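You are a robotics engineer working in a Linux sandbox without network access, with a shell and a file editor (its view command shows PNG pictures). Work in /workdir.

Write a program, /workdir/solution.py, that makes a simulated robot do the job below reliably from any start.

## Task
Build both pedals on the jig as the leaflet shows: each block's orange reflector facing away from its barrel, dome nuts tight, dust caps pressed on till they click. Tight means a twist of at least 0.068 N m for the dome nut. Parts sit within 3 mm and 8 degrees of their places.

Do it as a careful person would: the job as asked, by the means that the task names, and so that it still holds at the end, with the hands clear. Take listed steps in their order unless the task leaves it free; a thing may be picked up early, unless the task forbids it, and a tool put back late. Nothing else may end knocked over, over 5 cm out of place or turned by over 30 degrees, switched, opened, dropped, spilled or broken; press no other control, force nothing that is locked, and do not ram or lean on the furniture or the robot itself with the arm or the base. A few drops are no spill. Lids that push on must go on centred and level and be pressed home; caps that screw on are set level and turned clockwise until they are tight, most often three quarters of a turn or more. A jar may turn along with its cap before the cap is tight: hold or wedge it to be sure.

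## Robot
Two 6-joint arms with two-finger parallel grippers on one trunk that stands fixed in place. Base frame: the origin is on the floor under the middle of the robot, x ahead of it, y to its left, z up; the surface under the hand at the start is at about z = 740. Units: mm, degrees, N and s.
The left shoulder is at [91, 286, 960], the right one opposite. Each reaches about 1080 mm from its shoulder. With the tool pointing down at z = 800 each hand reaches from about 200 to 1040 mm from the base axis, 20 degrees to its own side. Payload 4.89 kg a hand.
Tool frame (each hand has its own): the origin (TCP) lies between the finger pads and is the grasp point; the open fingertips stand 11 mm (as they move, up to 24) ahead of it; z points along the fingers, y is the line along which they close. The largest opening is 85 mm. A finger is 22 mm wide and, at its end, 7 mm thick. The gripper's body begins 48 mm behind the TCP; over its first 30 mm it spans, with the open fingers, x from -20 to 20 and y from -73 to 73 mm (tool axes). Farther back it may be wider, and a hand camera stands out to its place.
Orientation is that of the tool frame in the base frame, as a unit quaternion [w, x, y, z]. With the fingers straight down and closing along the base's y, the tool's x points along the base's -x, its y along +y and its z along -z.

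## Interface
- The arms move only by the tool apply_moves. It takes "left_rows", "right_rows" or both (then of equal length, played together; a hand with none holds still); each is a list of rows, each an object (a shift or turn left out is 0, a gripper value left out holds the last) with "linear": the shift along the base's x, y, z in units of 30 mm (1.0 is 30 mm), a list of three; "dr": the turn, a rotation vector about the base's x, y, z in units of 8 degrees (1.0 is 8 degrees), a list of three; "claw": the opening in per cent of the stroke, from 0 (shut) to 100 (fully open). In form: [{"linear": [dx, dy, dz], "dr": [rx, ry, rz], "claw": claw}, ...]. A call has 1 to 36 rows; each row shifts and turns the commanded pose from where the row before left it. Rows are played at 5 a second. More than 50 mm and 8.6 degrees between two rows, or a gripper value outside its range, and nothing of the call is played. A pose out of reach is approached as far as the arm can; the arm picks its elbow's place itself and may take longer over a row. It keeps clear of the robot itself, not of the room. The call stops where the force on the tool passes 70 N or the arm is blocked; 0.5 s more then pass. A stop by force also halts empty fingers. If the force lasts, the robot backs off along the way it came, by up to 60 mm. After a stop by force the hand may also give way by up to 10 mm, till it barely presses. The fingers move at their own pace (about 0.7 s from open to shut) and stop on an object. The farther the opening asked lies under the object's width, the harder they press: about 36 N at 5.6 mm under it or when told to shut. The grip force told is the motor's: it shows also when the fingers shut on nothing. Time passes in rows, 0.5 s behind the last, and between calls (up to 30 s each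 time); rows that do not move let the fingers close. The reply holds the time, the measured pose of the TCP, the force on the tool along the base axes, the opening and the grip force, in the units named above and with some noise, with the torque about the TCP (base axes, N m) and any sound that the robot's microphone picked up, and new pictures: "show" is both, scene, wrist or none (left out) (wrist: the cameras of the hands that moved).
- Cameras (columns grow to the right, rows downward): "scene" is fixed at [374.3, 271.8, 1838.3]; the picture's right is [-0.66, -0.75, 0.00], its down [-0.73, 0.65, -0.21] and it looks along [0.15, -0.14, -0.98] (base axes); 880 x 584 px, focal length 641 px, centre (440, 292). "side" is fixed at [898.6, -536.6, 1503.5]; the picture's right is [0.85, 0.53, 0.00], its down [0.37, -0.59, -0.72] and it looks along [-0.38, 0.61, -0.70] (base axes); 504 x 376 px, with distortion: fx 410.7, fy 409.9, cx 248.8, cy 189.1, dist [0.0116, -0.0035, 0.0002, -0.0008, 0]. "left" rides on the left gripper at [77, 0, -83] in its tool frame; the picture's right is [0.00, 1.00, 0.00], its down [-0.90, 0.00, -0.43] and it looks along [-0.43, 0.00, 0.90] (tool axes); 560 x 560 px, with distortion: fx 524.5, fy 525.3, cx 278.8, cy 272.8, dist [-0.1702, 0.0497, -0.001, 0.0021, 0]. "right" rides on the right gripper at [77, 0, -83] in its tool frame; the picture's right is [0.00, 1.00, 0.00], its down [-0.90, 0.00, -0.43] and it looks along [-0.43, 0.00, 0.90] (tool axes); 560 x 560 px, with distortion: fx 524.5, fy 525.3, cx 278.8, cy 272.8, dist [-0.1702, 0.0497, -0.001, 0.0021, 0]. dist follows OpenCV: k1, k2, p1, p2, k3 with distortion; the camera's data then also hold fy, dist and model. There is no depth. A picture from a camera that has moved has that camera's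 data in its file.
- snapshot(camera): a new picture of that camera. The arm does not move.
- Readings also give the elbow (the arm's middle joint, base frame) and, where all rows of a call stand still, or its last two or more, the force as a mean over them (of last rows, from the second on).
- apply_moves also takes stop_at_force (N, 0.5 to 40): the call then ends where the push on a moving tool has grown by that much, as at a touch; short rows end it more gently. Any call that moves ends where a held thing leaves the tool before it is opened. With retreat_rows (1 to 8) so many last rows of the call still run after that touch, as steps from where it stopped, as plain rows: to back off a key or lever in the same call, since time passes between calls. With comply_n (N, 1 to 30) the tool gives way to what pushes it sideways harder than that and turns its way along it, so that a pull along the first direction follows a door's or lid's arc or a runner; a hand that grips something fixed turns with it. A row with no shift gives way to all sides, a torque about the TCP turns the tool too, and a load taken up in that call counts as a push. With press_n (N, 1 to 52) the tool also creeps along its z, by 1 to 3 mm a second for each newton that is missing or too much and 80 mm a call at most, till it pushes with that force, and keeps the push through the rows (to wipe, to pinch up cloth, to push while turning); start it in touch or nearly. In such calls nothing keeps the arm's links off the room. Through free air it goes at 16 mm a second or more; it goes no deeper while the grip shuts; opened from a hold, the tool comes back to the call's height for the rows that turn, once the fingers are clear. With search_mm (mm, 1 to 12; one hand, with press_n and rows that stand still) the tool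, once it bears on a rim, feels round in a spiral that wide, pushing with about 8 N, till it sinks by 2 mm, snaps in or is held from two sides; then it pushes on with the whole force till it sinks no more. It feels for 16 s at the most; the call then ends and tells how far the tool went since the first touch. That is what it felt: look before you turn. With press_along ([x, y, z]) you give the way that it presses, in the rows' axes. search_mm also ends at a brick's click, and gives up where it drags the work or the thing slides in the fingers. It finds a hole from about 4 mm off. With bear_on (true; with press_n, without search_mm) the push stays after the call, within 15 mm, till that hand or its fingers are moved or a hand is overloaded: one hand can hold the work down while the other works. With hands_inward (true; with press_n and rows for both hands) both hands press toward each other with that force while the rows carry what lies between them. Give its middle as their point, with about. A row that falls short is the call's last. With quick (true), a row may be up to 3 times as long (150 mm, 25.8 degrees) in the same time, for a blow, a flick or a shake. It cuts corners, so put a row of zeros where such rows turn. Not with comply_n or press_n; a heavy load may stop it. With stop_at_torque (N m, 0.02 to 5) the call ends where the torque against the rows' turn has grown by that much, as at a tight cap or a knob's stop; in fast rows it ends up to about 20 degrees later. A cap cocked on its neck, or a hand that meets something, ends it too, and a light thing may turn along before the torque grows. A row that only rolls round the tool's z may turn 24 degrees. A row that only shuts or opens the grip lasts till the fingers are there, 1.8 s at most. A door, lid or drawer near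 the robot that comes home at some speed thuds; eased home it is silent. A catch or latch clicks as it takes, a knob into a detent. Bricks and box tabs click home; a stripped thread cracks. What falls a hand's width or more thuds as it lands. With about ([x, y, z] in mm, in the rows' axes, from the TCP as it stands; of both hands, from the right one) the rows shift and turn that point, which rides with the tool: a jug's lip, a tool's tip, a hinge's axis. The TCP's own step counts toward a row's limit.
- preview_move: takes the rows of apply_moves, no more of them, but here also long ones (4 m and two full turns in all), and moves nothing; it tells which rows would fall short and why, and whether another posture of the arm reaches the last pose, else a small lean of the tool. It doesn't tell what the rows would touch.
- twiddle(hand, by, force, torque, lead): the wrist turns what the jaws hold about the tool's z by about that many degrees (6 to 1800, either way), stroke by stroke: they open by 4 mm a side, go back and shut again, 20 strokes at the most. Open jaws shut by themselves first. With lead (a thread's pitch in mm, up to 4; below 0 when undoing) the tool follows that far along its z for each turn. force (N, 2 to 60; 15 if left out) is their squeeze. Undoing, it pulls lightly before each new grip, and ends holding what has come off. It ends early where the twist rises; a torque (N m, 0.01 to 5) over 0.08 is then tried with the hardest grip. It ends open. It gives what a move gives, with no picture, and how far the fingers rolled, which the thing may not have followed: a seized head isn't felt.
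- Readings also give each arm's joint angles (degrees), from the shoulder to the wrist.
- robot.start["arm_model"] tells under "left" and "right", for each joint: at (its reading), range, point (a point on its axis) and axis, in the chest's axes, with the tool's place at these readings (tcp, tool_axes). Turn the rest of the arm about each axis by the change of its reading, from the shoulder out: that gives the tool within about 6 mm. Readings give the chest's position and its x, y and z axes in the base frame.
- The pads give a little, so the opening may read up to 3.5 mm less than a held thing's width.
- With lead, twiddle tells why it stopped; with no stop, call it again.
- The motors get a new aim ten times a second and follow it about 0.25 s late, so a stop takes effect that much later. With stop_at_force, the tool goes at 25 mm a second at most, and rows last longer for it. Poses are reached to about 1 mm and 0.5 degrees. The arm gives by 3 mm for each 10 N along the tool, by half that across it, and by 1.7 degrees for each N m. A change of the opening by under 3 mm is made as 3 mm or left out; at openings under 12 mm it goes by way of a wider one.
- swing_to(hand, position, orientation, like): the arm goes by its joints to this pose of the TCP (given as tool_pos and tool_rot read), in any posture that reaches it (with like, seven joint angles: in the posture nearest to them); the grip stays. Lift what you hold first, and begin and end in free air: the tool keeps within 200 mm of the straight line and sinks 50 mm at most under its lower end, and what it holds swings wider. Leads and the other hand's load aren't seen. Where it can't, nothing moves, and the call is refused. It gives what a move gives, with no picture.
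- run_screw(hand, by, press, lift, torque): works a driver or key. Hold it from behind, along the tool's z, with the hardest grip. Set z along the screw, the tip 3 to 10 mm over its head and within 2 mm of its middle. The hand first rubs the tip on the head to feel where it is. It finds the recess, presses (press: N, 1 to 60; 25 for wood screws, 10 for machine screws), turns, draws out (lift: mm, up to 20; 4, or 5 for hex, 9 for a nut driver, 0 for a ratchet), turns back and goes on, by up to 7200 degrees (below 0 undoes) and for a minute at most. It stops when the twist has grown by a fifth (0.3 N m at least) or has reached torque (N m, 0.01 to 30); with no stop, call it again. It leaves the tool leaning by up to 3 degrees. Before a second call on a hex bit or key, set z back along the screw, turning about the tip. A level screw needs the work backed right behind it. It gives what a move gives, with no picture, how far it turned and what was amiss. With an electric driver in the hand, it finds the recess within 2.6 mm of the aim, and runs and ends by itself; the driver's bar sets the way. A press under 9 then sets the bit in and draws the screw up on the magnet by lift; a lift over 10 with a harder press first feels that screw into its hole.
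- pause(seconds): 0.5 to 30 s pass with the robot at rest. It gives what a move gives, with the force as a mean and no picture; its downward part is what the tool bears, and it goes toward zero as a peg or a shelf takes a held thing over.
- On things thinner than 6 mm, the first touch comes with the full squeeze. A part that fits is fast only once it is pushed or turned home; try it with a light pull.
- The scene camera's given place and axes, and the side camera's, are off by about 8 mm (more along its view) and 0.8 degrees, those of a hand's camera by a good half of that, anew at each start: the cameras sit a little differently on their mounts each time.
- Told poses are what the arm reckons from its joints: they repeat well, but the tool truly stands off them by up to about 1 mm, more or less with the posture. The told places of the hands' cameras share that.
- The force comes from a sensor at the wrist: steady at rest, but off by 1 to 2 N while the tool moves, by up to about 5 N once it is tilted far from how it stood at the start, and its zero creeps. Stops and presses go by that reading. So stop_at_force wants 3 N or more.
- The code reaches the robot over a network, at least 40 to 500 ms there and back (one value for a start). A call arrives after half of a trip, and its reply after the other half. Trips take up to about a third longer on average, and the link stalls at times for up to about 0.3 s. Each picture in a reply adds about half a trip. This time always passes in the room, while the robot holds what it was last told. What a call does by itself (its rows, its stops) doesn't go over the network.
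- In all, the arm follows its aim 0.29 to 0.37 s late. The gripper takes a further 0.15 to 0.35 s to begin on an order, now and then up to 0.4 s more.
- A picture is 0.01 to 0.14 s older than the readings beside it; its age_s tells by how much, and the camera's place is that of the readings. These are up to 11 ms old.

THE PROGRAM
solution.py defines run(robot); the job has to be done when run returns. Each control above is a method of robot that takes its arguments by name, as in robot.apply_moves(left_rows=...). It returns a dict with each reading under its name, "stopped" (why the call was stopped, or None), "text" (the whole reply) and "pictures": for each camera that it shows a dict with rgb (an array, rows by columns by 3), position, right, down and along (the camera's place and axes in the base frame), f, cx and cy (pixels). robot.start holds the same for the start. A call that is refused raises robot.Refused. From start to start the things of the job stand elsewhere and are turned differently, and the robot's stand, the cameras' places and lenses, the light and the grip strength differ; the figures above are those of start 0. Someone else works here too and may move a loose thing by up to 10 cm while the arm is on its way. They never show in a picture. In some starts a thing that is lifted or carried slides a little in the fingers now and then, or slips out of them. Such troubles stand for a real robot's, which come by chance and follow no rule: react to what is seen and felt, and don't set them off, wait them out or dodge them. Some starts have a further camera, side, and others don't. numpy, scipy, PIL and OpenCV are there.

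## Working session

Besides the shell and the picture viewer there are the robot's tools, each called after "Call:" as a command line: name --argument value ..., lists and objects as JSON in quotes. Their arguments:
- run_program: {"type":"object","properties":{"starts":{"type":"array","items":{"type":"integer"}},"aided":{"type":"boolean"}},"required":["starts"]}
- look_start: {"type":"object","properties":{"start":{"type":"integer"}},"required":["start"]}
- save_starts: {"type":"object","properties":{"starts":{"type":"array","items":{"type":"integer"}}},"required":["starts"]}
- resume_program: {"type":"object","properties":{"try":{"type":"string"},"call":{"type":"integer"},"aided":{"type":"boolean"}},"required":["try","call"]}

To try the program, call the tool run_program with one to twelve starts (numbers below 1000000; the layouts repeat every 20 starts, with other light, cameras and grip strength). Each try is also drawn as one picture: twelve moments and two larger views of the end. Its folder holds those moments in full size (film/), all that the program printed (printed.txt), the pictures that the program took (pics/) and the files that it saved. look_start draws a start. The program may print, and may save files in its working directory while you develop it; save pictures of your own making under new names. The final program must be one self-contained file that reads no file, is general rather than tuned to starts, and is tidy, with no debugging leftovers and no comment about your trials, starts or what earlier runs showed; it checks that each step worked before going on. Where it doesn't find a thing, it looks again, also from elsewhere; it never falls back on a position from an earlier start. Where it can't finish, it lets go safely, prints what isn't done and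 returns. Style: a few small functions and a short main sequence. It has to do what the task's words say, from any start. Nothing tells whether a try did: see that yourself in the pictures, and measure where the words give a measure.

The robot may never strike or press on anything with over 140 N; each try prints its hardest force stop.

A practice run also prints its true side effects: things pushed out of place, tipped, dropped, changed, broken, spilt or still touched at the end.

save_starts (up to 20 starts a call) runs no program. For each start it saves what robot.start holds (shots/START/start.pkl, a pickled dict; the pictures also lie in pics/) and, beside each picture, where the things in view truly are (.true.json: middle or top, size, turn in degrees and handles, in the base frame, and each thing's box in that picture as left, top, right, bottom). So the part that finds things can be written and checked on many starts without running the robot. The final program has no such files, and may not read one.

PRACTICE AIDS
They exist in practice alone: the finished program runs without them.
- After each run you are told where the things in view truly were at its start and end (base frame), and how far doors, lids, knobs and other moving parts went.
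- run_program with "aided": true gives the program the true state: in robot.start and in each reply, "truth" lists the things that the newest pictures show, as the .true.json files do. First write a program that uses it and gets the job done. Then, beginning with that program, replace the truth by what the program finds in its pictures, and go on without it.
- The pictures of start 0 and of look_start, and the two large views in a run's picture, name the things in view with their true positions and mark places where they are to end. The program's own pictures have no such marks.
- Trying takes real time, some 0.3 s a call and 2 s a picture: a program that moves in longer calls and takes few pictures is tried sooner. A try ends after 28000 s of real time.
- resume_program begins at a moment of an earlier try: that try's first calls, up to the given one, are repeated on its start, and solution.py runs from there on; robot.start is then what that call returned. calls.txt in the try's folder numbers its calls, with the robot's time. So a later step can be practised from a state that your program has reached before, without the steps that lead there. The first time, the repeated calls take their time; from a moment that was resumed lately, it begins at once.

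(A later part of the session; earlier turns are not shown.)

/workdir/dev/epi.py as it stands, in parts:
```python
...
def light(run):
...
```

Call:
run_program --starts '[120,122,123,125,126,129,132,135,136,137]' --aided true

```text
start 120: the program ran to its end; ended at 2490 s after 1599 calls; force stops 0; side effects: none; picture: runs/018_start120/film.png
truly, at the start (base frame, mm): ball bearing middle [556.0, 214.0, 764.0], turned -90.0 degrees; inner plate with tie rods middle [761.0, 374.0, 806.0], turned -90.0 degrees; pedal barrel middle [780.0, 241.0, 790.0], turned -111.0 degrees; outer plate middle [601.0, 369.0, 764.0], turned -90.0 degrees; rubber block middle [681.0, 344.0, 790.0], turned 180.0 degrees; rubber block middle [804.0, 512.0, 790.0], turned -106.0 degrees; ball bearing middle [556.0, 74.0, 764.0], turned -90.0 degrees; inner plate with tie rods middle [761.0, -86.0, 806.0], turned -90.0 degrees; pedal barrel middle [636.0, -280.0, 776.0], turned -47.0 degrees; outer plate middle [601.0, -81.0, 764.0], turned -90.0 degrees; rubber block middle [755.0, 50.0, 790.0], turned -59.0 degrees; rubber block middle [601.0, -182.0, 790.0], turned 48.0 degrees; dome nut middle [531.0, 344.0, 768.0], turned -90.0 degrees; dome nut middle [531.0, 404.0, 768.0], turned -90.0 degrees; dust cap middle [612.0, 514.0, 763.0], turned -109.0 degrees; dome nut middle [531.0, -56.0, 768.0], turned -90.0 degrees
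truly, at the end (base frame, mm): ball bearing middle [681.0, 219.0, 797.0], turned -102.0 degrees; inner plate with tie rods middle [680.0, 220.0, 845.0], turned -91.0 degrees; pedal barrel middle [681.0, 220.0, 841.0], turned -134.0 degrees; outer plate middle [681.0, 220.0, 879.0], turned 89.0 degrees; rubber block middle [681.0, 251.0, 841.0], turned 91.0 degrees; rubber block middle [680.0, 39.0, 841.0], turned -90.0 degrees; ball bearing middle [680.0, 70.0, 797.0], turned -100.0 degrees; inner plate with tie rods middle [680.0, 70.0, 845.0], turned -91.0 degrees; pedal barrel middle [680.0, 70.0, 841.0], turned -21.0 degrees; outer plate middle [680.0, 69.0, 879.0], turned -92.0 degrees; rubber block middle [680.0, 189.0, 841.0], turned -88.0 degrees; rubber block middle [681.0, 101.0, 841.0], turned 88.0 degrees; dome nut middle [681.0, 251.0, 887.0], turned -133.0 degrees; dome nut middle [680.0, 189.0, 887.0], turned 174.0 degrees; dust cap middle [681.0, 219.0, 890.0], turned 155.0 degrees; dome nut middle [681.0, 101.0, 887.0], turned -60.0 degrees
Trying again: the outer plate does not come up.

start 122: the program ran to its end; ended at 4532 s after 1545 calls; force stops 0; side effects: none; picture: runs/018_start122/film.png
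truly, at the start (base frame, mm): ball bearing middle [656.0, 114.0, 764.0], turned -90.0 degrees; inner plate with tie rods middle [861.0, 274.0, 806.0], turned -90.0 degrees; pedal barrel middle [872.0, 447.0, 790.0], turned 143.0 degrees; outer plate middle [701.0, 269.0, 764.0], turned -90.0 degrees; rubber block middle [870.0, 181.0, 790.0], turned -166.0 degrees; rubber block middle [781.0, 309.0, 790.0], turned 90.0 degrees; ball bearing middle [656.0, -26.0, 764.0], turned -90.0 degrees; inner plate with tie rods middle [861.0, -186.0, 806.0], turned -90.0 degrees; pedal barrel middle [727.0, -228.0, 790.0], turned 174.0 degrees; outer plate middle [701.0, -181.0, 764.0], turned -90.0 degrees; rubber block middle [852.0, -67.0, 790.0], turned -146.0 degrees; rubber block middle [781.0, -221.0, 790.0], turned -90.0 degrees; dome nut middle [631.0, 244.0, 768.0], turned -90.0 degrees; dome nut middle [631.0, 304.0, 768.0], turned -90.0 degrees; dust cap middle [816.0, 445.0, 763.0], turned -37.0 degrees; dome nut middle [631.0, -156.0, 768.0], turned -90.0 degrees
truly, at the end (base frame, mm): ball bearing middle [781.0, 119.0, 797.0], turned -100.0 degrees; inner plate with tie rods middle [780.0, 119.0, 845.0], turned -95.0 degrees; pedal barrel middle [780.0, 119.0, 841.0], turned 78.0 degrees; outer plate middle [780.0, 119.0, 879.0], turned -95.0 degrees; rubber block middle [782.0, 151.0, 841.0], turned 86.0 degrees; rubber block middle [780.0, -62.0, 841.0], turned -92.0 degrees; ball bearing middle [781.0, -31.0, 797.0], turned -92.0 degrees; inner plate with tie rods middle [780.0, -31.0, 845.0], turned -91.0 degrees; pedal barrel middle [780.0, -31.0, 841.0], turned -160.0 degrees; outer plate middle [780.0, -31.0, 879.0], turned -91.0 degrees;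 rubber block middle [777.0, 88.0, 841.0], turned -98.0 degrees; rubber block middle [780.0, -1.0, 841.0], turned 87.0 degrees; dome nut middle [782.0, 150.0, 887.0], turned 166.0 degrees; dome nut middle [777.0, 88.0, 887.0], turned 166.0 degrees; dust cap middle [816.0, 445.0, 763.0], turned -37.0 degrees; dome nut middle [781.0, 0.0, 893.0], turned -30.0 degrees
ace.
Trying again: the dome nut is not in its place.
Trying again: the dome nut is not in the fingers.
Trying again: the dome nut is not in its place.
Trying again: the dome nut is not in its place.
Trying again: the dome nut is not in the fingers.
Not done: the dome nut is not where it was. Not fitted: 1 x dome nut, 2 x dust c

start 123: the program ran to its end; ended at 4616 s after 1660 calls; force stops 1, the hardest at 70 N; side effects: none; picture: runs/018_start123/film.png
truly, at the start (base frame, mm): ball bearing middle [556.0, 114.0, 764.0], turned -90.0 degrees; inner plate with tie rods middle [761.0, 274.0, 806.0], turned -90.0 degrees; pedal barrel middle [601.0, 415.0, 790.0], turned -110.0 degrees; outer plate middle [601.0, 269.0, 764.0], turned -90.0 degrees; rubber block middle [681.0, 244.0, 790.0], turned -180.0 degrees; rubber block middle [849.0, 409.0, 752.0], turned -101.0 degrees; ball bearing middle [556.0, -26.0, 764.0], turned -90.0 degrees; inner plate with tie rods middle [761.0, -186.0, 806.0], turned -90.0 degrees; pedal barrel middle [657.0, -358.0, 790.0], turned 161.0 degrees; outer plate middle [601.0, -181.0, 764.0], turned -90.0 degrees; rubber block middle [751.0, -57.0, 790.0], turned -134.0 degrees; rubber block middle [776.0, -398.0, 776.0], turned -167.0 degrees; dome nut middle [531.0, 244.0, 768.0], turned -90.0 degrees; dome nut middle [531.0, 304.0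, 768.0], turned -90.0 degrees; dust cap middle [795.0, 315.0, 763.0], turned 113.0 degrees; dome nut middle [531.0, -156.0, 768.0], turned -90.0 degrees
truly, at the end (base frame, mm): ball bearing middle [680.0, 119.0, 797.0], turned -104.0 degrees; inner plate with tie rods middle [679.0, 119.0, 845.0], turned -95.0 degrees; pedal barrel middle [680.0, 120.0, 841.0], turned 178.0 degrees; outer plate middle [680.0, 120.0, 879.0], turned -95.0 degrees; rubber block middle [682.0, 150.0, 841.0], turned 84.0 degrees; rubber block middle [680.0, -62.0, 841.0], turned -89.0 degrees; ball bearing middle [680.0, -31.0, 797.0], turned -97.0 degrees; inner plate with tie rods middle [680.0, -31.0, 845.0], turned -90.0 degrees; pedal barrel middle [680.0, -31.0, 841.0], turned -138.0 degrees; outer plate middle [680.0, -31.0, 879.0], turned -91.0 degrees; rubber block middle [677.0, 89.0, 841.0], turned -93.0 degrees; rubber block middle [681.0, 0.0, 841.0], turned 89.0 degrees; dome nut middle [682.0, 150.0, 887.0], turned 167.0 degrees; dome nut middle [677.0, 88.0, 887.0], turned 167.0 degrees; dust cap middle [795.0, 315.0, 763.0], turned 113.0 degrees; dome nut middle [680.0, 0.0, 893.0], turned -30.0 degrees
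s.
Trying again: the dome nut is not in its place.
Trying again: the dome nut is not in its place.
Trying again: the dome nut is not in the fingers.
Trying again: the dome nut is not in the fingers.
Trying again: the dome nut is not in the fingers.
Not done: the dome nut is not in the fingers. Not fitted: 1 x dome nut, 2 x dust

start 125: the program ran to its end; ended at 2111 s after 1064 calls; force stops 0; side effects: none; picture: runs/018_start125/film.png
truly, at the start (base frame, mm): ball bearing middle [606.0, 164.0, 764.0], turned -90.0 degrees; inner plate with tie rods middle [811.0, 324.0, 806.0], turned -90.0 degrees; pedal barrel middle [881.0, 465.0, 776.0], turned -121.0 degrees; outer plate middle [651.0, 319.0, 764.0], turned -90.0 degrees; rubber block middle [794.0, 259.0, 790.0], turned -118.0 degrees; rubber block middle [803.0, 498.0, 790.0], turned 117.0 degrees; ball bearing middle [606.0, 24.0, 764.0], turned -90.0 degrees; inner plate with tie rods middle [811.0, -136.0, 806.0], turned -90.0 degrees; pedal barrel middle [657.0, -196.0, 790.0], turned -26.0 degrees; outer plate middle [651.0, -131.0, 764.0], turned -90.0 degrees; rubber block middle [731.0, -106.0, 790.0], turned -180.0 degrees; rubber block middle [756.0, -218.0, 790.0], turned -59.0 degrees; dome nut middle [581.0, 294.0, 768.0], turned -90.0 degrees; dome nut middle [581.0, 354.0, 768.0], turned -90.0 degrees; dust cap middle [665.0, 444.0, 763.0], turned 29.0 degrees; dome nut middle [581.0, -106.0, 768.0], turned -90.0 degrees
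truly, at the end (base frame, mm): ball bearing middle [731.0, 169.0, 797.0], turned -100.0 degrees; inner plate with tie rods middle [730.0, 169.0, 845.0], turned -90.0 degrees; pedal barrel middle [731.0, 169.0, 841.0], turned 178.0 degrees; outer plate middle [731.0, 169.0, 879.0], turned 89.0 degrees; rubber block middle [731.0, 201.0, 841.0], turned 90.0 degrees; rubber block middle [729.0, -11.0, 841.0], turned -91.0 degrees; ball bearing middle [729.0, 20.0, 797.0], turned -100.0 degrees; inner plate with tie rods middle [730.0, 20.0, 845.0], turned -92.0 degrees; pedal barrel middle [730.0, 20.0, 841.0], turned 1.0 degrees; outer plate middle [730.0, 20.0, 879.0], turned -92.0 degrees; rubber block middle [730.0, 139.0, 841.0], turned -91.0 degrees; rubber block middle [731.0, 51.0, 841.0], turned 92.0 degrees; dome nut middle [730.0, 200.0, 887.0], turned 170.0 degrees; dome nut middle [730.0, 138.0, 887.0], turned 161.0 degrees; dust cap middle [730.0, 169.0, 890.0], turned -37.0 degrees; dome nut middle [731.0, 51.0, 887.0], turned -69.0 degrees
Trying again: stopped in row 7 (right hand): the held thing left the tool; the c
Trying again: stopped in row 14 (left hand): the held thing left the tool; the c
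Trying again: stopped in row 6 (left hand): the held thing left the tool; the co

start 126: the program ran to its end; ended at 1975 s after 1041 calls; force stops 0; side effects: none; picture: runs/018_start126/film.png
truly, at the start (base frame, mm): ball bearing middle [656.0, 114.0, 764.0], turned -90.0 degrees; inner plate with tie rods middle [861.0, 274.0, 806.0], turned -90.0 degrees; pedal barrel middle [862.0, 444.0, 790.0], turned 113.0 degrees; outer plate middle [701.0, 269.0, 764.0], turned -90.0 degrees; rubber block middle [781.0, 244.0, 790.0], turned 180.0 degrees; rubber block middle [786.0, 502.0, 752.0], turned 175.0 degrees; ball bearing middle [656.0, -26.0, 764.0], turned -90.0 degrees; inner plate with tie rods middle [861.0, -186.0, 806.0], turned -90.0 degrees; pedal barrel middle [839.0, -392.0, 776.0], turned 31.0 degrees; outer plate middle [701.0, -181.0, 764.0], turned -90.0 degrees; rubber block middle [856.0, 126.0, 790.0], turned -173.0 degrees; rubber block middle [729.0, -382.0, 776.0], turned -71.0 degrees; dome nut middle [631.0, 244.0, 768.0], turned -90.0 degrees; dome nut middle [631.0, 304.0, 768.0], turned -90.0 degrees; dust cap middle [787.0, 362.0, 763.0], turned 159.0 degrees; dome nut middle [631.0, -156.0, 768.0], turned -90.0 degrees
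truly, at the end (base frame, mm): ball bearing middle [781.0, 119.0, 797.0], turned -102.0 degrees; inner plate with tie rods middle [780.0, 119.0, 845.0], turned -90.0 degrees; pedal barrel middle [780.0, 119.0, 841.0], turned 50.0 degrees; outer plate middle [781.0, 119.0, 879.0], turned -90.0 degrees; rubber block middle [780.0, 88.0, 841.0], turned -94.0 degrees; rubber block middle [781.0, -62.0, 841.0], turned -88.0 degrees; ball bearing middle [780.0, -30.0, 797.0], turned -86.0 degrees; inner plate with tie rods middle [780.0, -31.0, 845.0], turned -90.0 degrees; pedal barrel middle [780.0, -31.0, 841.0], turned 91.0 degrees; outer plate middle [781.0, -31.0, 879.0], turned -90.0 degrees; rubber block middle [780.0, 150.0, 841.0], turned 93.0 degrees; rubber block middle [780.0, 1.0, 841.0], turned 89.0 degrees; dome nut middle [780.0, 150.0, 887.0], turned 179.0 degrees; dome nut middle [780.0, 88.0, 887.0], turned 170.0 degrees; dust cap middle [781.0, 119.0, 890.0], turned 93.0 degrees; dome nut middle [780.0, 0.0, 887.0], turned -68.0 degrees
Trying again: the block has shifted.

start 129: the program ran to its end; ended at 2230 s after 1156 calls; force stops 0; side effects: none; picture: runs/018_start129/film.png
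truly, at the start (base frame, mm): ball bearing middle [606.0, 164.0, 764.0], turned -90.0 degrees; inner plate with tie rods middle [811.0, 324.0, 806.0], turned -90.0 degrees; pedal barrel middle [839.0, 491.0, 790.0], turned -91.0 degrees; outer plate middle [651.0, 319.0, 764.0], turned -90.0 degrees; rubber block middle [805.0, 111.0, 790.0], turned -9.0 degrees; rubber block middle [879.0, 353.0, 776.0], turned -125.0 degrees; ball bearing middle [606.0, 24.0, 764.0], turned -90.0 degrees; inner plate with tie rods middle [811.0, -136.0, 806.0], turned -90.0 degrees; pedal barrel middle [743.0, -239.0, 790.0], turned -132.0 degrees; outer plate middle [651.0, -131.0, 764.0], turned -90.0 degrees; rubber block middle [803.0, -31.0, 790.0], turned -76.0 degrees; rubber block middle [688.0, -227.0, 790.0], turned -104.0 degrees; dome nut middle [581.0, 294.0, 768.0], turned -90.0 degrees; dome nut middle [581.0, 354.0, 768.0], turned -90.0 degrees; dust cap middle [876.0, 403.0, 749.0], turned 34.0 degrees; dome nut middle [581.0, -106.0, 768.0], turned -90.0 degrees
truly, at the end (base frame, mm): ball bearing middle [731.0, 168.0, 797.0], turned -100.0 degrees; inner plate with tie rods middle [732.0, 169.0, 845.0], turned -90.0 degrees; pedal barrel middle [732.0, 169.0, 841.0], turned -152.0 degrees; outer plate middle [732.0, 169.0, 879.0], turned 90.0 degrees; rubber block middle [731.0, 200.0, 841.0], turned 87.0 degrees; rubber block middle [730.0, -12.0, 841.0], turned -88.0 degrees; ball bearing middle [730.0, 19.0, 797.0], turned -104.0 degrees; inner plate with tie rods middle [729.0, 19.0, 845.0], turned -90.0 degrees; pedal barrel middle [729.0, 19.0, 841.0], turned -98.0 degrees; outer plate middle [730.0, 19.0, 879.0], turned -91.0 degrees; rubber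 block middle [732.0, 138.0, 841.0], turned -90.0 degrees; rubber block middle [730.0, 49.0, 841.0], turned 92.0 degrees; dome nut middle [731.0, 200.0, 887.0], turned 169.0 degrees; dome nut middle [732.0, 138.0, 887.0], turned 164.0 degrees; dust cap middle [731.0, 169.0, 890.0], turned -33.0 degrees; dome nut middle [729.0, 50.0, 887.0], turned -68.0 degrees
Trying again: a block has turned on its rod.

start 132: the program ran to its end; ended at 4487 s after 1659 calls; force stops 0; side effects: none; picture: runs/018_start132/film.png
truly, at the start (base frame, mm): ball bearing middle [656.0, 264.0, 764.0], turned -90.0 degrees; inner plate with tie rods middle [861.0, 424.0, 806.0], turned -90.0 degrees; pedal barrel middle [888.0, 542.0, 790.0], turned 59.0 degrees; outer plate middle [701.0, 419.0, 764.0], turned -90.0 degrees; rubber block middle [843.0, 201.0, 790.0], turned 140.0 degrees; rubber block middle [767.0, 588.0, 790.0], turned 107.0 degrees; ball bearing middle [656.0, 124.0, 764.0], turned -90.0 degrees; inner plate with tie rods middle [861.0, -36.0, 806.0], turned -90.0 degrees; pedal barrel middle [832.0, -112.0, 790.0], turned -47.0 degrees; outer plate middle [701.0, -31.0, 764.0], turned -90.0 degrees; rubber block middle [859.0, 78.0, 790.0], turned -161.0 degrees; rubber block middle [769.0, -157.0, 790.0], turned 8.0 degrees; dome nut middle [631.0, 394.0, 768.0], turned -90.0 degrees; dome nut middle [631.0, 454.0, 768.0], turned -90.0 degrees; dust cap middle [901.0, 430.0, 763.0], turned 80.0 degrees; dome nut middle [631.0, -6.0, 768.0], turned -90.0 degrees
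truly, at the end (base frame, mm): ball bearing middle [781.0, 269.0, 797.0], turned -96.0 degrees; inner plate with tie rods middle [780.0, 269.0, 845.0], turned -96.0 degrees; pedal barrel middle [780.0, 269.0, 841.0], turned -10.0 degrees; outer plate middle [780.0, 270.0, 879.0], turned 84.0 degrees; rubber block middle [783.0, 299.0, 841.0], turned 83.0 degrees; rubber block middle [780.0, 89.0, 841.0], turned -87.0 degrees; ball bearing middle [780.0, 119.0, 797.0], turned -96.0 degrees; inner plate with tie rods middle [781.0, 119.0, 845.0], turned -93.0 degrees; pedal barrel middle [781.0, 119.0, 841.0], turned 43.0 degrees; outer plate middle [780.0, 119.0, 879.0], turned 87.0 degrees; rubber block middle [777.0, 239.0, 841.0], turned -92.0 degrees; rubber block middle [782.0, 150.0, 841.0], turned 86.0 degrees; dome nut middle [783.0, 300.0, 887.0], turned -75.0 degrees; dome nut middle [777.0, 238.0, 887.0], turned 164.0 degrees; dust cap middle [901.0, 430.0, 763.0], turned 80.0 degrees; dome nut middle [777.0, 138.0, 886.0], turned 70.0 degrees
rying again: the dome nut is not in the fingers.
Trying again: the dome nut is not in the fingers.
Trying again: the dome nut is not in the fingers.
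Trying again: the dome nut is not in the fingers.
Trying again: the dome nut is not in the fingers.
Not done: the dome nut is not in the fingers. Not fitted: 1 x dome nut, 2 x dust

start 135: the program ran to its end; ended at 5902 s after 1477 calls; force stops 0; side effects: none; picture: runs/018_start135/film.png
truly, at the start (base frame, mm): ball bearing middle [656.0, 164.0, 764.0], turned -90.0 degrees; inner plate with tie rods middle [861.0, 324.0, 806.0], turned -90.0 degrees; pedal barrel middle [712.0, 419.0, 790.0], turned -79.0 degrees; outer plate middle [701.0, 319.0, 764.0], turned -90.0 degrees; rubber block middle [855.0, 168.0, 790.0], turned -154.0 degrees; rubber block middle [894.0, 418.0, 790.0], turned 118.0 degrees; ball bearing middle [656.0, 24.0, 764.0], turned -90.0 degrees; inner plate with tie rods middle [861.0, -136.0, 806.0], turned -90.0 degrees; pedal barrel middle [722.0, -291.0, 790.0], turned -161.0 degrees; outer plate middle [701.0, -131.0, 764.0], turned -90.0 degrees; rubber block middle [781.0, -106.0, 790.0], turned 180.0 degrees; rubber block middle [826.0, -313.0, 790.0], turned -16.0 degrees; dome nut middle [631.0, 294.0, 768.0], turned -90.0 degrees; dome nut middle [631.0, 354.0, 768.0], turned -90.0 degrees; dust cap middle [702.0, 488.0, 763.0], turned -89.0 degrees; dome nut middle [631.0, -106.0, 768.0], turned -90.0 degrees
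truly, at the end (base frame, mm): ball bearing middle [782.0, 170.0, 797.0], turned -98.0 degrees; inner plate with tie rods middle [782.0, 170.0, 845.0], turned -90.0 degrees; pedal barrel middle [782.0, 170.0, 841.0], turned -140.0 degrees; outer plate middle [701.0, 319.0, 764.0], turned -90.0 degrees; rubber block middle [782.0, 201.0, 841.0], turned 89.0 degrees; rubber block middle [1032.0, 431.0, 752.0], turned -4.0 degrees; ball bearing middle [782.0, 20.0, 797.0], turned -99.0 degrees; inner plate with tie rods middle [781.0, 20.0, 845.0], turned -90.0 degrees; pedal barrel middle [781.0, 21.0, 841.0], turned -133.0 degrees; outer plate middle [701.0, -131.0, 764.0], turned -90.0 degrees; rubber block middle [781.0, 139.0, 841.0], turned -89.0 degrees; rubber block middle [781.0, 52.0, 841.0], turned 88.0 degrees; dome nut middle [631.0, 294.0, 768.0], turned -90.0 degrees; dome nut middle [631.0, 354.0, 768.0], turned -90.0 degrees; dust cap middle [702.0, 488.0, 763.0], turned -89.0 degrees; dome nut middle [631.0, -106.0, 768.0], turned -90.0 degrees
he held thing left the tool; the c
Trying again: stopped in row 8 (left hand): the held thing left the tool; the co
Trying again: the block cannot be stood up.
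Trying again: the block cannot be got at.
Trying again: the block is not in the fingers.
Not done: the block is not in the fingers. Not fitted: 1 x block, 2 x outer plat

start 136: the program ran to its end; ended at 2558 s after 1090 calls; force stops 0; side effects: none; picture: runs/018_start136/film.png
truly, at the start (base frame, mm): ball bearing middle [656.0, 264.0, 764.0], turned -90.0 degrees; inner plate with tie rods middle [861.0, 424.0, 806.0], turned -90.0 degrees; pedal barrel middle [891.0, 478.0, 790.0], turned 157.0 degrees; outer plate middle [701.0, 419.0, 764.0], turned -90.0 degrees; rubber block middle [864.0, 132.0, 790.0], turned -100.0 degrees; rubber block middle [755.0, 595.0, 790.0], turned -154.0 degrees; ball bearing middle [656.0, 124.0, 764.0], turned -90.0 degrees; inner plate with tie rods middle [861.0, -36.0, 806.0], turned -90.0 degrees; pedal barrel middle [798.0, -67.0, 790.0], turned 104.0 degrees; outer plate middle [701.0, -31.0, 764.0], turned -90.0 degrees; rubber block middle [869.0, 249.0, 790.0], turned 96.0 degrees; rubber block middle [805.0, -119.0, 790.0], turned -147.0 degrees; dome nut middle [631.0, 394.0, 768.0], turned -90.0 degrees; dome nut middle [631.0, 454.0, 768.0], turned -90.0 degrees; dust cap middle [830.0, 534.0, 763.0], turned -16.0 degrees; dome nut middle [631.0, -6.0, 768.0], turned -90.0 degrees
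truly, at the end (base frame, mm): ball bearing middle [781.0, 269.0, 797.0], turned -97.0 degrees; inner plate with tie rods middle [780.0, 269.0, 845.0], turned -96.0 degrees; pedal barrel middle [781.0, 269.0, 841.0], turned 90.0 degrees; outer plate middle [781.0, 269.0, 879.0], turned 84.0 degrees; rubber block middle [777.0, 238.0, 841.0], turned -93.0 degrees; rubber block middle [778.0, 89.0, 841.0], turned -91.0 degrees; ball bearing middle [780.0, 119.0, 797.0], turned -101.0 degrees; inner plate with tie rods middle [781.0, 119.0, 845.0], turned -95.0 degrees; pedal barrel middle [781.0, 119.0, 841.0], turned -143.0 degrees; outer plate middle [781.0, 119.0, 879.0], turned -96.0 degrees; rubber block middle [783.0, 299.0, 841.0], turned 84.0 degrees; rubber block middle [783.0, 150.0, 841.0], turned 86.0 degrees; dome nut middle [783.0, 299.0, 887.0], turned -70.0 degrees; dome nut middle [777.0, 238.0, 887.0], turned 164.0 degrees; dust cap middle [830.0, 534.0, 763.0], turned -16.0 degrees; dome nut middle [783.0, 150.0, 887.0], turned 167.0 degrees
s place.
Trying again: the dome nut is not in its place.
Trying again: the dome nut is not in its place.
Trying again: the dome nut is not in its place.
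Trying again: the dome nut is not in its place.
Trying again: the dome nut is not in its place.
Not done: the dome nut is not in its place. Not fitted: 1 x dome nut, 2 x dust c

start 137: the program ran to its end; ended at 2160 s after 1059 calls; force stops 0; side effects: none; picture: runs/018_start137/film.png
truly, at the start (base frame, mm): ball bearing middle [606.0, 164.0, 764.0], turned -90.0 degrees; inner plate with tie rods middle [811.0, 324.0, 806.0], turned -90.0 degrees; pedal barrel middle [704.0, 421.0, 790.0], turned 12.0 degrees; outer plate middle [651.0, 319.0, 764.0], turned -90.0 degrees; rubber block middle [731.0, 294.0, 790.0], turned -180.0 degrees; rubber block middle [759.0, 420.0, 790.0], turned 28.0 degrees; ball bearing middle [606.0, 24.0, 764.0], turned -90.0 degrees; inner plate with tie rods middle [811.0, -136.0, 806.0], turned -90.0 degrees; pedal barrel middle [702.0, -260.0, 790.0], turned -76.0 degrees; outer plate middle [651.0, -131.0, 764.0], turned -90.0 degrees; rubber block middle [791.0, 80.0, 790.0], turned -14.0 degrees; rubber block middle [741.0, -209.0, 790.0], turned -88.0 degrees; dome nut middle [581.0, 294.0, 768.0], turned -90.0 degrees; dome nut middle [581.0, 354.0, 768.0], turned -90.0 degrees; dust cap middle [1043.0, 491.0, 749.0], turned -94.0 degrees; dome nut middle [581.0, -106.0, 768.0], turned -90.0 degrees
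truly, at the end (base frame, mm): ball bearing middle [730.0, 169.0, 797.0], turned -104.0 degrees; inner plate with tie rods middle [731.0, 169.0, 845.0], turned -87.0 degrees; pedal barrel middle [731.0, 169.0, 841.0], turned -44.0 degrees; outer plate middle [731.0, 169.0, 879.0], turned 94.0 degrees; rubber block middle [728.0, 200.0, 841.0], turned 97.0 degrees; rubber block middle [730.0, -12.0, 841.0], turned -86.0 degrees; ball bearing middle [730.0, 19.0, 797.0], turned -102.0 degrees; inner plate with tie rods middle [729.0, 19.0, 845.0], turned -90.0 degrees; pedal barrel middle [729.0, 19.0, 841.0], turned -32.0 degrees; outer plate middle [729.0, 19.0, 879.0], turned -90.0 degrees; rubber block middle [733.0, 138.0, 841.0], turned -92.0 degrees; rubber block middle [730.0, 50.0, 841.0], turned 92.0 degrees; dome nut middle [729.0, 200.0, 887.0], turned 178.0 degrees; dome nut middle [732.0, 138.0, 887.0], turned 176.0 degrees; dust cap middle [730.0, 169.0, 890.0], turned -160.0 degrees; dome nut middle [730.0, 50.0, 887.0], turned -65.0 degrees
Trying again: stopped in row 13 (right hand): the held thing left the tool; the
```

```bash
cd /workdir/runs; for s in 122 123 132 136; do echo "== $s"; n=$(grep -n "seated outer" 018_start$s/log.txt | tail -1 | cut -d: -f1); tail -n +$n 018_start$s/log.txt | cut -c1-110 | head -42; done
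```

```text
== 122
  seated outer plate right 1000.2 0.82 [ -0.2 -75.1  -0.9]
    recheck dome nut 0.49 [0.3 0.4 0. ]
    on dome nut (0, 0) 0.9 [0.2 0.2]
  seated dome nut left 1042.5 0.4 [ 0.  75.2  0.5]
    recheck dome nut 0.42 [ 0.3  0.4 -0. ]
    on dome nut (0, 0) 0.9 [ 0.1 -0.8]
  seated dome nut left 1078.4 0.41 [-0.3 75.3  0.6]
    recheck dome nut 0.44 [ 0.2 -0.4 -0. ]
    on dome nut (0, 0) 0.8 [-0.1  0.4]
  seated dome nut right 1118.7 0.32 [ -0.5 -74.8  -2.2]
    recheck dome nut 0.42 [ 0.3 -0.2 -0. ]
    on dome nut (0, 0) 0.9 [ 0.2 -0.7]
  seated dome nut right 1153.9 0.38 [ -0.4 -75.   -2.5]
  FORCED 0 [ 0. 44. 87.] -12 1165.5 True
  reflector 1.3 0.3
  reflector -4.0 0.7
  reflector -0.1 -1.0
  reflector 0.7 -1.2
  tight 0.108 11.7
Trying again: a dome nut is not on its rod.
  clock 1669.1
    seen dome nut [-4. 44.] 0.52 [ -4.  44. 134.] 0
  seated dome nut left 1724.0 -0.06 [-0.4 75.3 -4.7]
Trying again: the dome nut is not in its place.
  clock 1724.0
    seen dome nut [-4. 44.] 0.53 [ -4.  44. 134.] 0
  seated dome nut left 1774.3 0.0 [-0.5 75.3 -4.6]
Trying again: the dome nut is not in its place.
  clock 1774.3
    seen dome nut [-4. 44.] 0.53 [ -4.  44. 134.] 0
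  seated dome nut left 1825.2 -0.02 [-0.4 75.2 -4.7]
Trying again: the dome nut is not in its place.
  clock 1825.2
    seen dome nut [141.  43.] 0.52 [ -4.  45. 134.] 0
  seated dome nut left 1877.4 -0.02 [-0.5 75.1 -4.6]
Trying again: the dome nut is not in its place.
  clock 1877.4
    seen dome nut [141.  57.] 0.18 [140.  77.  -8.] 0
    seen dome nut [141.  79.] 0.16 [141.  77.  -8.] 0
    seen dome nut [142. -28.] 0.17 [142. -49.  -8.] 0
    seen dome nut [-150.  200.] 0.27 [-150.  260.   15.] 0
    seen dome nut [ 76. -48.] 0.18 [ 69. -76.   5.] 90
== 123
  seated outer plate right 836.9 0.85 [  0.1 -75.1  -0.8]
    recheck dome nut 0.37 [-0.6  1.1 -0. ]
    on dome nut (0, 0) 0.8 [0.5 0.8]
  seated dome nut left 874.0 0.41 [ 0.  75.4 -1.6]
    recheck dome nut 0.39 [-0.2  0.3 -0. ]
    on dome nut (0, 0) 0.8 [ 0.5 -0.3]
  seated dome nut left 907.5 0.41 [ 0.  75.2 -1.5]
    recheck dome nut 0.33 [ 0.4 -0.4  0. ]
    on dome nut (0, 0) 0.9 [0.  0.4]
  seated dome nut right 944.5 0.26 [  0.3 -75.2  -1.1]
    recheck dome nut 0.42 [ 0.1  0.2 -0. ]
    on dome nut (0, 0) 1.0 [-0.7 -0.3]
  seated dome nut right 979.7 0.43 [  0.2 -75.1  -1.4]
  FORCED 0 [  2. 106.  87.] -12 988.5 True
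  reflector -0.7 1.2
  reflector 0.8 1.4
  reflector -0.9 -0.6
  reflector 1.0 -0.4
  tight 0.115 11.2
Trying again: a dome nut is not on its rod.
  clock 1450.5
    seen dome nut [-3. 44.] 0.48 [ -3.  44. 133.] 0
  seated dome nut left 1503.2 -0.07 [-0.2 75.3 -4.7]
Trying again: the dome nut is not in its place.
  clock 1503.2
    seen dome nut [-21. 121.] 0.28 [-152.  198.   15.] 0
    seen dome nut [-15. -55.] 0.21 [-51. -24.   5.] 90
    seen dome nut [142.  13.] 0.18 [141. -16.  -9.] 90
    seen dome nut [-150.  199.] 0.24 [-150.  260.   15.] 0
    seen dome nut [-150.  260.] 0.22 [-151.  199.   15.] 0
    seen dome nut [ 76. -48.] 0.08 [ 73. -24.   5.] 90
    seen dome nut [76. -4.] 0.09 [ 70. -21.   5.] 90
    seen dome nut [-206.  401.] 0.48 [-151.  259.   15.] 0
    recheck dome nut 0.42 [-1.5 -0.3 -0. ]
Trying again: the dome nut is not in the fingers.
  clock 1774.7
    seen dome nut [-149.  199.] 0.22 [-150.  260.   15.] 0
    seen dome nut [ -5. 122.] 0.48 [ -3.  45. 134.] 0
  seated dome nut left 1846.3 -0.06 [-0.4 75.3 -4.7]
Trying again: the dome nut is not in its place.
  clock 1846.3
    seen dome nut [  5. 202.] 0.41 [-150.  200.   14.] 0
== 132
  seated outer plate right 700.1 0.87 [ -0.1 -74.9  -0.9]
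    recheck dome nut 0.42 [ 0.   0.1 -0. ]
    on dome nut (0, 0) 1.1 [0.3 0.3]
  seated dome nut left 739.3 0.29 [ 0.2 74.8 -1.2]
    recheck dome nut 0.51 [ 0.   0.3 -0. ]
    on dome nut (0, 0) 1.1 [-0.  -0.5]
  seated dome nut left 773.5 0.38 [-0.1 75.2 -2.1]
    recheck dome nut 0.4 [ 0.4 -0.2 -0. ]
    on dome nut (0, 0) 1.8 [0.3 0.4]
  seated dome nut left 808.2 0.13 [  0.2 -74.4  -1.4]
    recheck dome nut 0.41 [ 0.5  0.  -0. ]
    on dome nut (0, 0) 1.2 [ 0.3 -0.4]
  seated dome nut left 842.6 0.44 [  0.2 -74.4  -0.6]
  FORCED 0 [  1. 106.  87.] 22 845.6 True
  reflector -1.2 -1.2
  reflector 3.5 -1.1
  reflector -1.3 -1.0
  reflector 3.9 -1.3
  tight 0.113 11.2
  tight 0.114 11.2
Trying again: a dome nut is not on its rod.
  clock 1337.0
    seen dome nut [ -21. -118.] 0.28 [-150. -257.   15.] 0
    seen dome nut [ 71. -79.] 0.15 [  58. -119.    6.] 0
    seen dome nut [ 132. -169.] 0.08 [-151. -260.   14.] 0
    seen dome nut [-151. -201.] 0.27 [-149. -262.   14.] 0
    seen dome nut [ 19. -89.] 0.17 [-150. -197.   15.] 0
    seen dome nut [  55. -124.] 0.26 [  25. -120.   37.] 90
    seen dome nut [-151. -260.] 0.26 [-150. -260.   15.] 0
    seen dome nut [ 321. -224.] 0.19 [-145. -259.   14.] 0
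    seen dome nut [-205. -323.] 0.4 [-150. -200.   15.] 0
    recheck dome nut 0.62 [-1.6  0.7 -0. ]
Trying again: the dome nut is not in the fingers.
  clock 1631.2
    seen dome nut [-149. -262.] 0.24 [-150. -261.   15.] 0
    seen dome nut [-149. -201.] 0.25 [-150. -200.   15.] 0
    seen dome nut [ -84. -357.] 0.23 [-147. -200.   14.] 0
    seen dome nut [-151. -201.] 0.27 [-149. -262.   14.] 0
    seen dome nut [-151. -260.] 0.24 [-150. -260.   15.] 0
    seen dome nut [85. 60.] 0.0 [-153.  197.   14.] 0
    seen dome nut [-205. -251.] 0.26 [-149. -200.   15.] 0
    seen dome nut [ -72. -228.] 0.29 [-151. -201.   15.] 0
== 136
  seated outer plate right 723.5 0.85 [  0.2 -75.4  -0.1]
    recheck dome nut 0.44 [-1.4  0.7  0. ]
    on dome nut (0, 0) 0.9 [-0.4  0.6]
  seated dome nut left 763.1 0.33 [-0.2 74.6 -0.4]
    recheck dome nut 0.49 [-0.1 -0.1  0. ]
    on dome nut (0, 0) 0.8 [ 0.3 -0.6]
  seated dome nut left 798.0 0.3 [-0.4 74.6 -0.2]
    recheck dome nut 0.43 [-0.7  0.1  0. ]
    on dome nut (0, 0) 0.7 [0.3 0.5]
  seated dome nut left 832.6 0.42 [ -0.9 -75.2   0.1]
    recheck dome nut 0.44 [-1.1  0.2 -0. ]
    on dome nut (0, 0) 1.3 [-0.1 -0.5]
  seated dome nut left 869.0 0.55 [ -0.9 -74.9  -1.6]
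  FORCED 0 [  -1. -106.   87.] 12 875.5 True
  reflector 0.1 0.6
  reflector 2.1 0.8
  reflector 1.8 -1.8
  reflector 5.5 -1.9
  tight 0.115 11.6
  tight 0.092 11.6
  tight 0.1 11.6
Trying again: a dome nut is not on its rod.
  clock 1762.3
    seen dome nut [-151. -199.] 0.22 [-150. -260.   15.] 0
    seen dome nut [  55. -119.] 0.61 [  -4. -106.  134.] 0
  seated dome nut left 1850.2 -0.0 [ -1.3 -75.1  -5.5]
Trying again: the dome nut is not in its place.
  clock 1850.2
    seen dome nut [  -4. -106.] 0.55 [  -4. -106.  133.] 0
  seated dome nut left 1900.2 -0.03 [ -1.3 -75.4  -5.5]
Trying again: the dome nut is not in its place.
  clock 1900.2
    seen dome nut [  -4. -106.] 0.57 [  -4. -106.  133.] 0
  seated dome nut left 1950.8 0.03 [ -1.3 -75.3  -5.5]
Trying again: the dome nut is not in its place.
  clock 1950.8
    seen dome nut [  -4. -106.] 0.56 [  -4. -106.  134.] 0
  seated dome nut left 2000.5 -0.02 [ -1.1 -75.4  -5.5]
Trying again: the dome nut is not in its place.
  clock 2000.5
    seen dome nut [  -4. -106.] 0.56 [  -4. -106.  134.] 0
  seated dome nut left 2051.2 0.0 [ -1.2 -75.4  -5.5]
```

```bash
cd /workdir/dev; cat t42.py t43.py t47.py; python - <<'E'
from epi import *
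for s,t in ((122,1669.1),(123,1450.5),(132,1337.0),(136,1762.3)):
    L=light(f'018_start{s}'); c=np.array([x[2]['clock'] for x in L]); print(s,int(np.argmin(abs(c-t))))
E
```

```text
from epi import *
import collections
f=lambda v,d=0:' '.join(f'{x:.{d}f}' for x in np.atleast_1d(v))
def line(L,i,K):
    name,kw,r=L[i]; arm='left' if 'left_rows' in kw else 'right'; rows=kw[arm+'_rows']
    p=frame(*r[arm+'_tool_pos']); p[:3,:3]=Rotation.from_quat(np.roll(r[arm+'_tool_rot'],-1)).as_matrix(); u=unpack(inv(K)@p@DOWN)
    sh=np.sum([np.array(x.get('linear',[0,0,0]))*30 for x in rows],0)
    return f"{i} {r['clock']:.0f} {arm[0]} n{len(rows)} d {f(sh)} {' '.join('claw%.0f'%x['claw'] for x in rows if 'claw' in x)} {kw.get('stop_at_force','')} @ {f(u)} F {f(r[arm+'_wrist_force'])} g {r[arm+'_finger_gap']} {(r['stopped'] or '')[:150]}"
if __name__=='__main__':
  for s in sys.argv[1:]:
    run=f'015_start{s}'; L=light(run); K=kit(int(s)); n=0
    for i,(name,kw,r) in enumerate(L):
        if r.get('stopped') and 'stop_at_force' not in kw and 'stop_at_torque' not in kw:
            n+=1
            if n<=4: print(s,line(L,i,K))
    print(s,'hard stops',n)
from t42 import *
s,a,b=map(int,sys.argv[1:4]); L=light(f'016_start{s}'); K=kit(s); print(K[:3,3])
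for i in range(a,b+1):
    r=L[i][2]; print(line(L,i,K)[:110],'| L',f(r['left_tool_pos']),'R',f(r['right_tool_pos']),'J',f(r['left_joint angles']))
print(L[b][2]['text'][:900])
from epi import *
for run in sys.argv[1:]:
    L=light(run); print(run); i=0
    while i<len(L):
        n,kw,r=L[i]
        if 'stop_at_torque' in kw and r['stopped']:
            a='left' if 'left_rows' in kw else 'right'; j=i+1; seq=[]
            z=max(k for k in range(i) if 'stop_at_force' in L[k][1]); zero=np.mean([L[k][2][a+'_torque'][2] for k in (z+1,z+2,z+3)])
            while L[j][1].get(a+'_rows')==[{'dr':[0,0,-0.5]}]:
                seq.append((np.mean([L[k][2][a+'_torque'][2] for k in (j+1,j+2,j+3)])-zero,L[j+3][2][a+'_finger_gap'])); j+=4
            if L[j][1].get(a+'_rows')==[{}]:
                out=''; g0=None
                for t,g in seq[-12:]: out+=(f' [{g}]' if g!=g0 else '')+f' {t*1000:.0f}'; g0=g
                print(' ',i,a[0],f"z{zero*1000:.0f} F{r[a+'_gripper_force']:.0f}:",out)
            i=j
        i+=1
122 708
123 672
132 663
136 867
```

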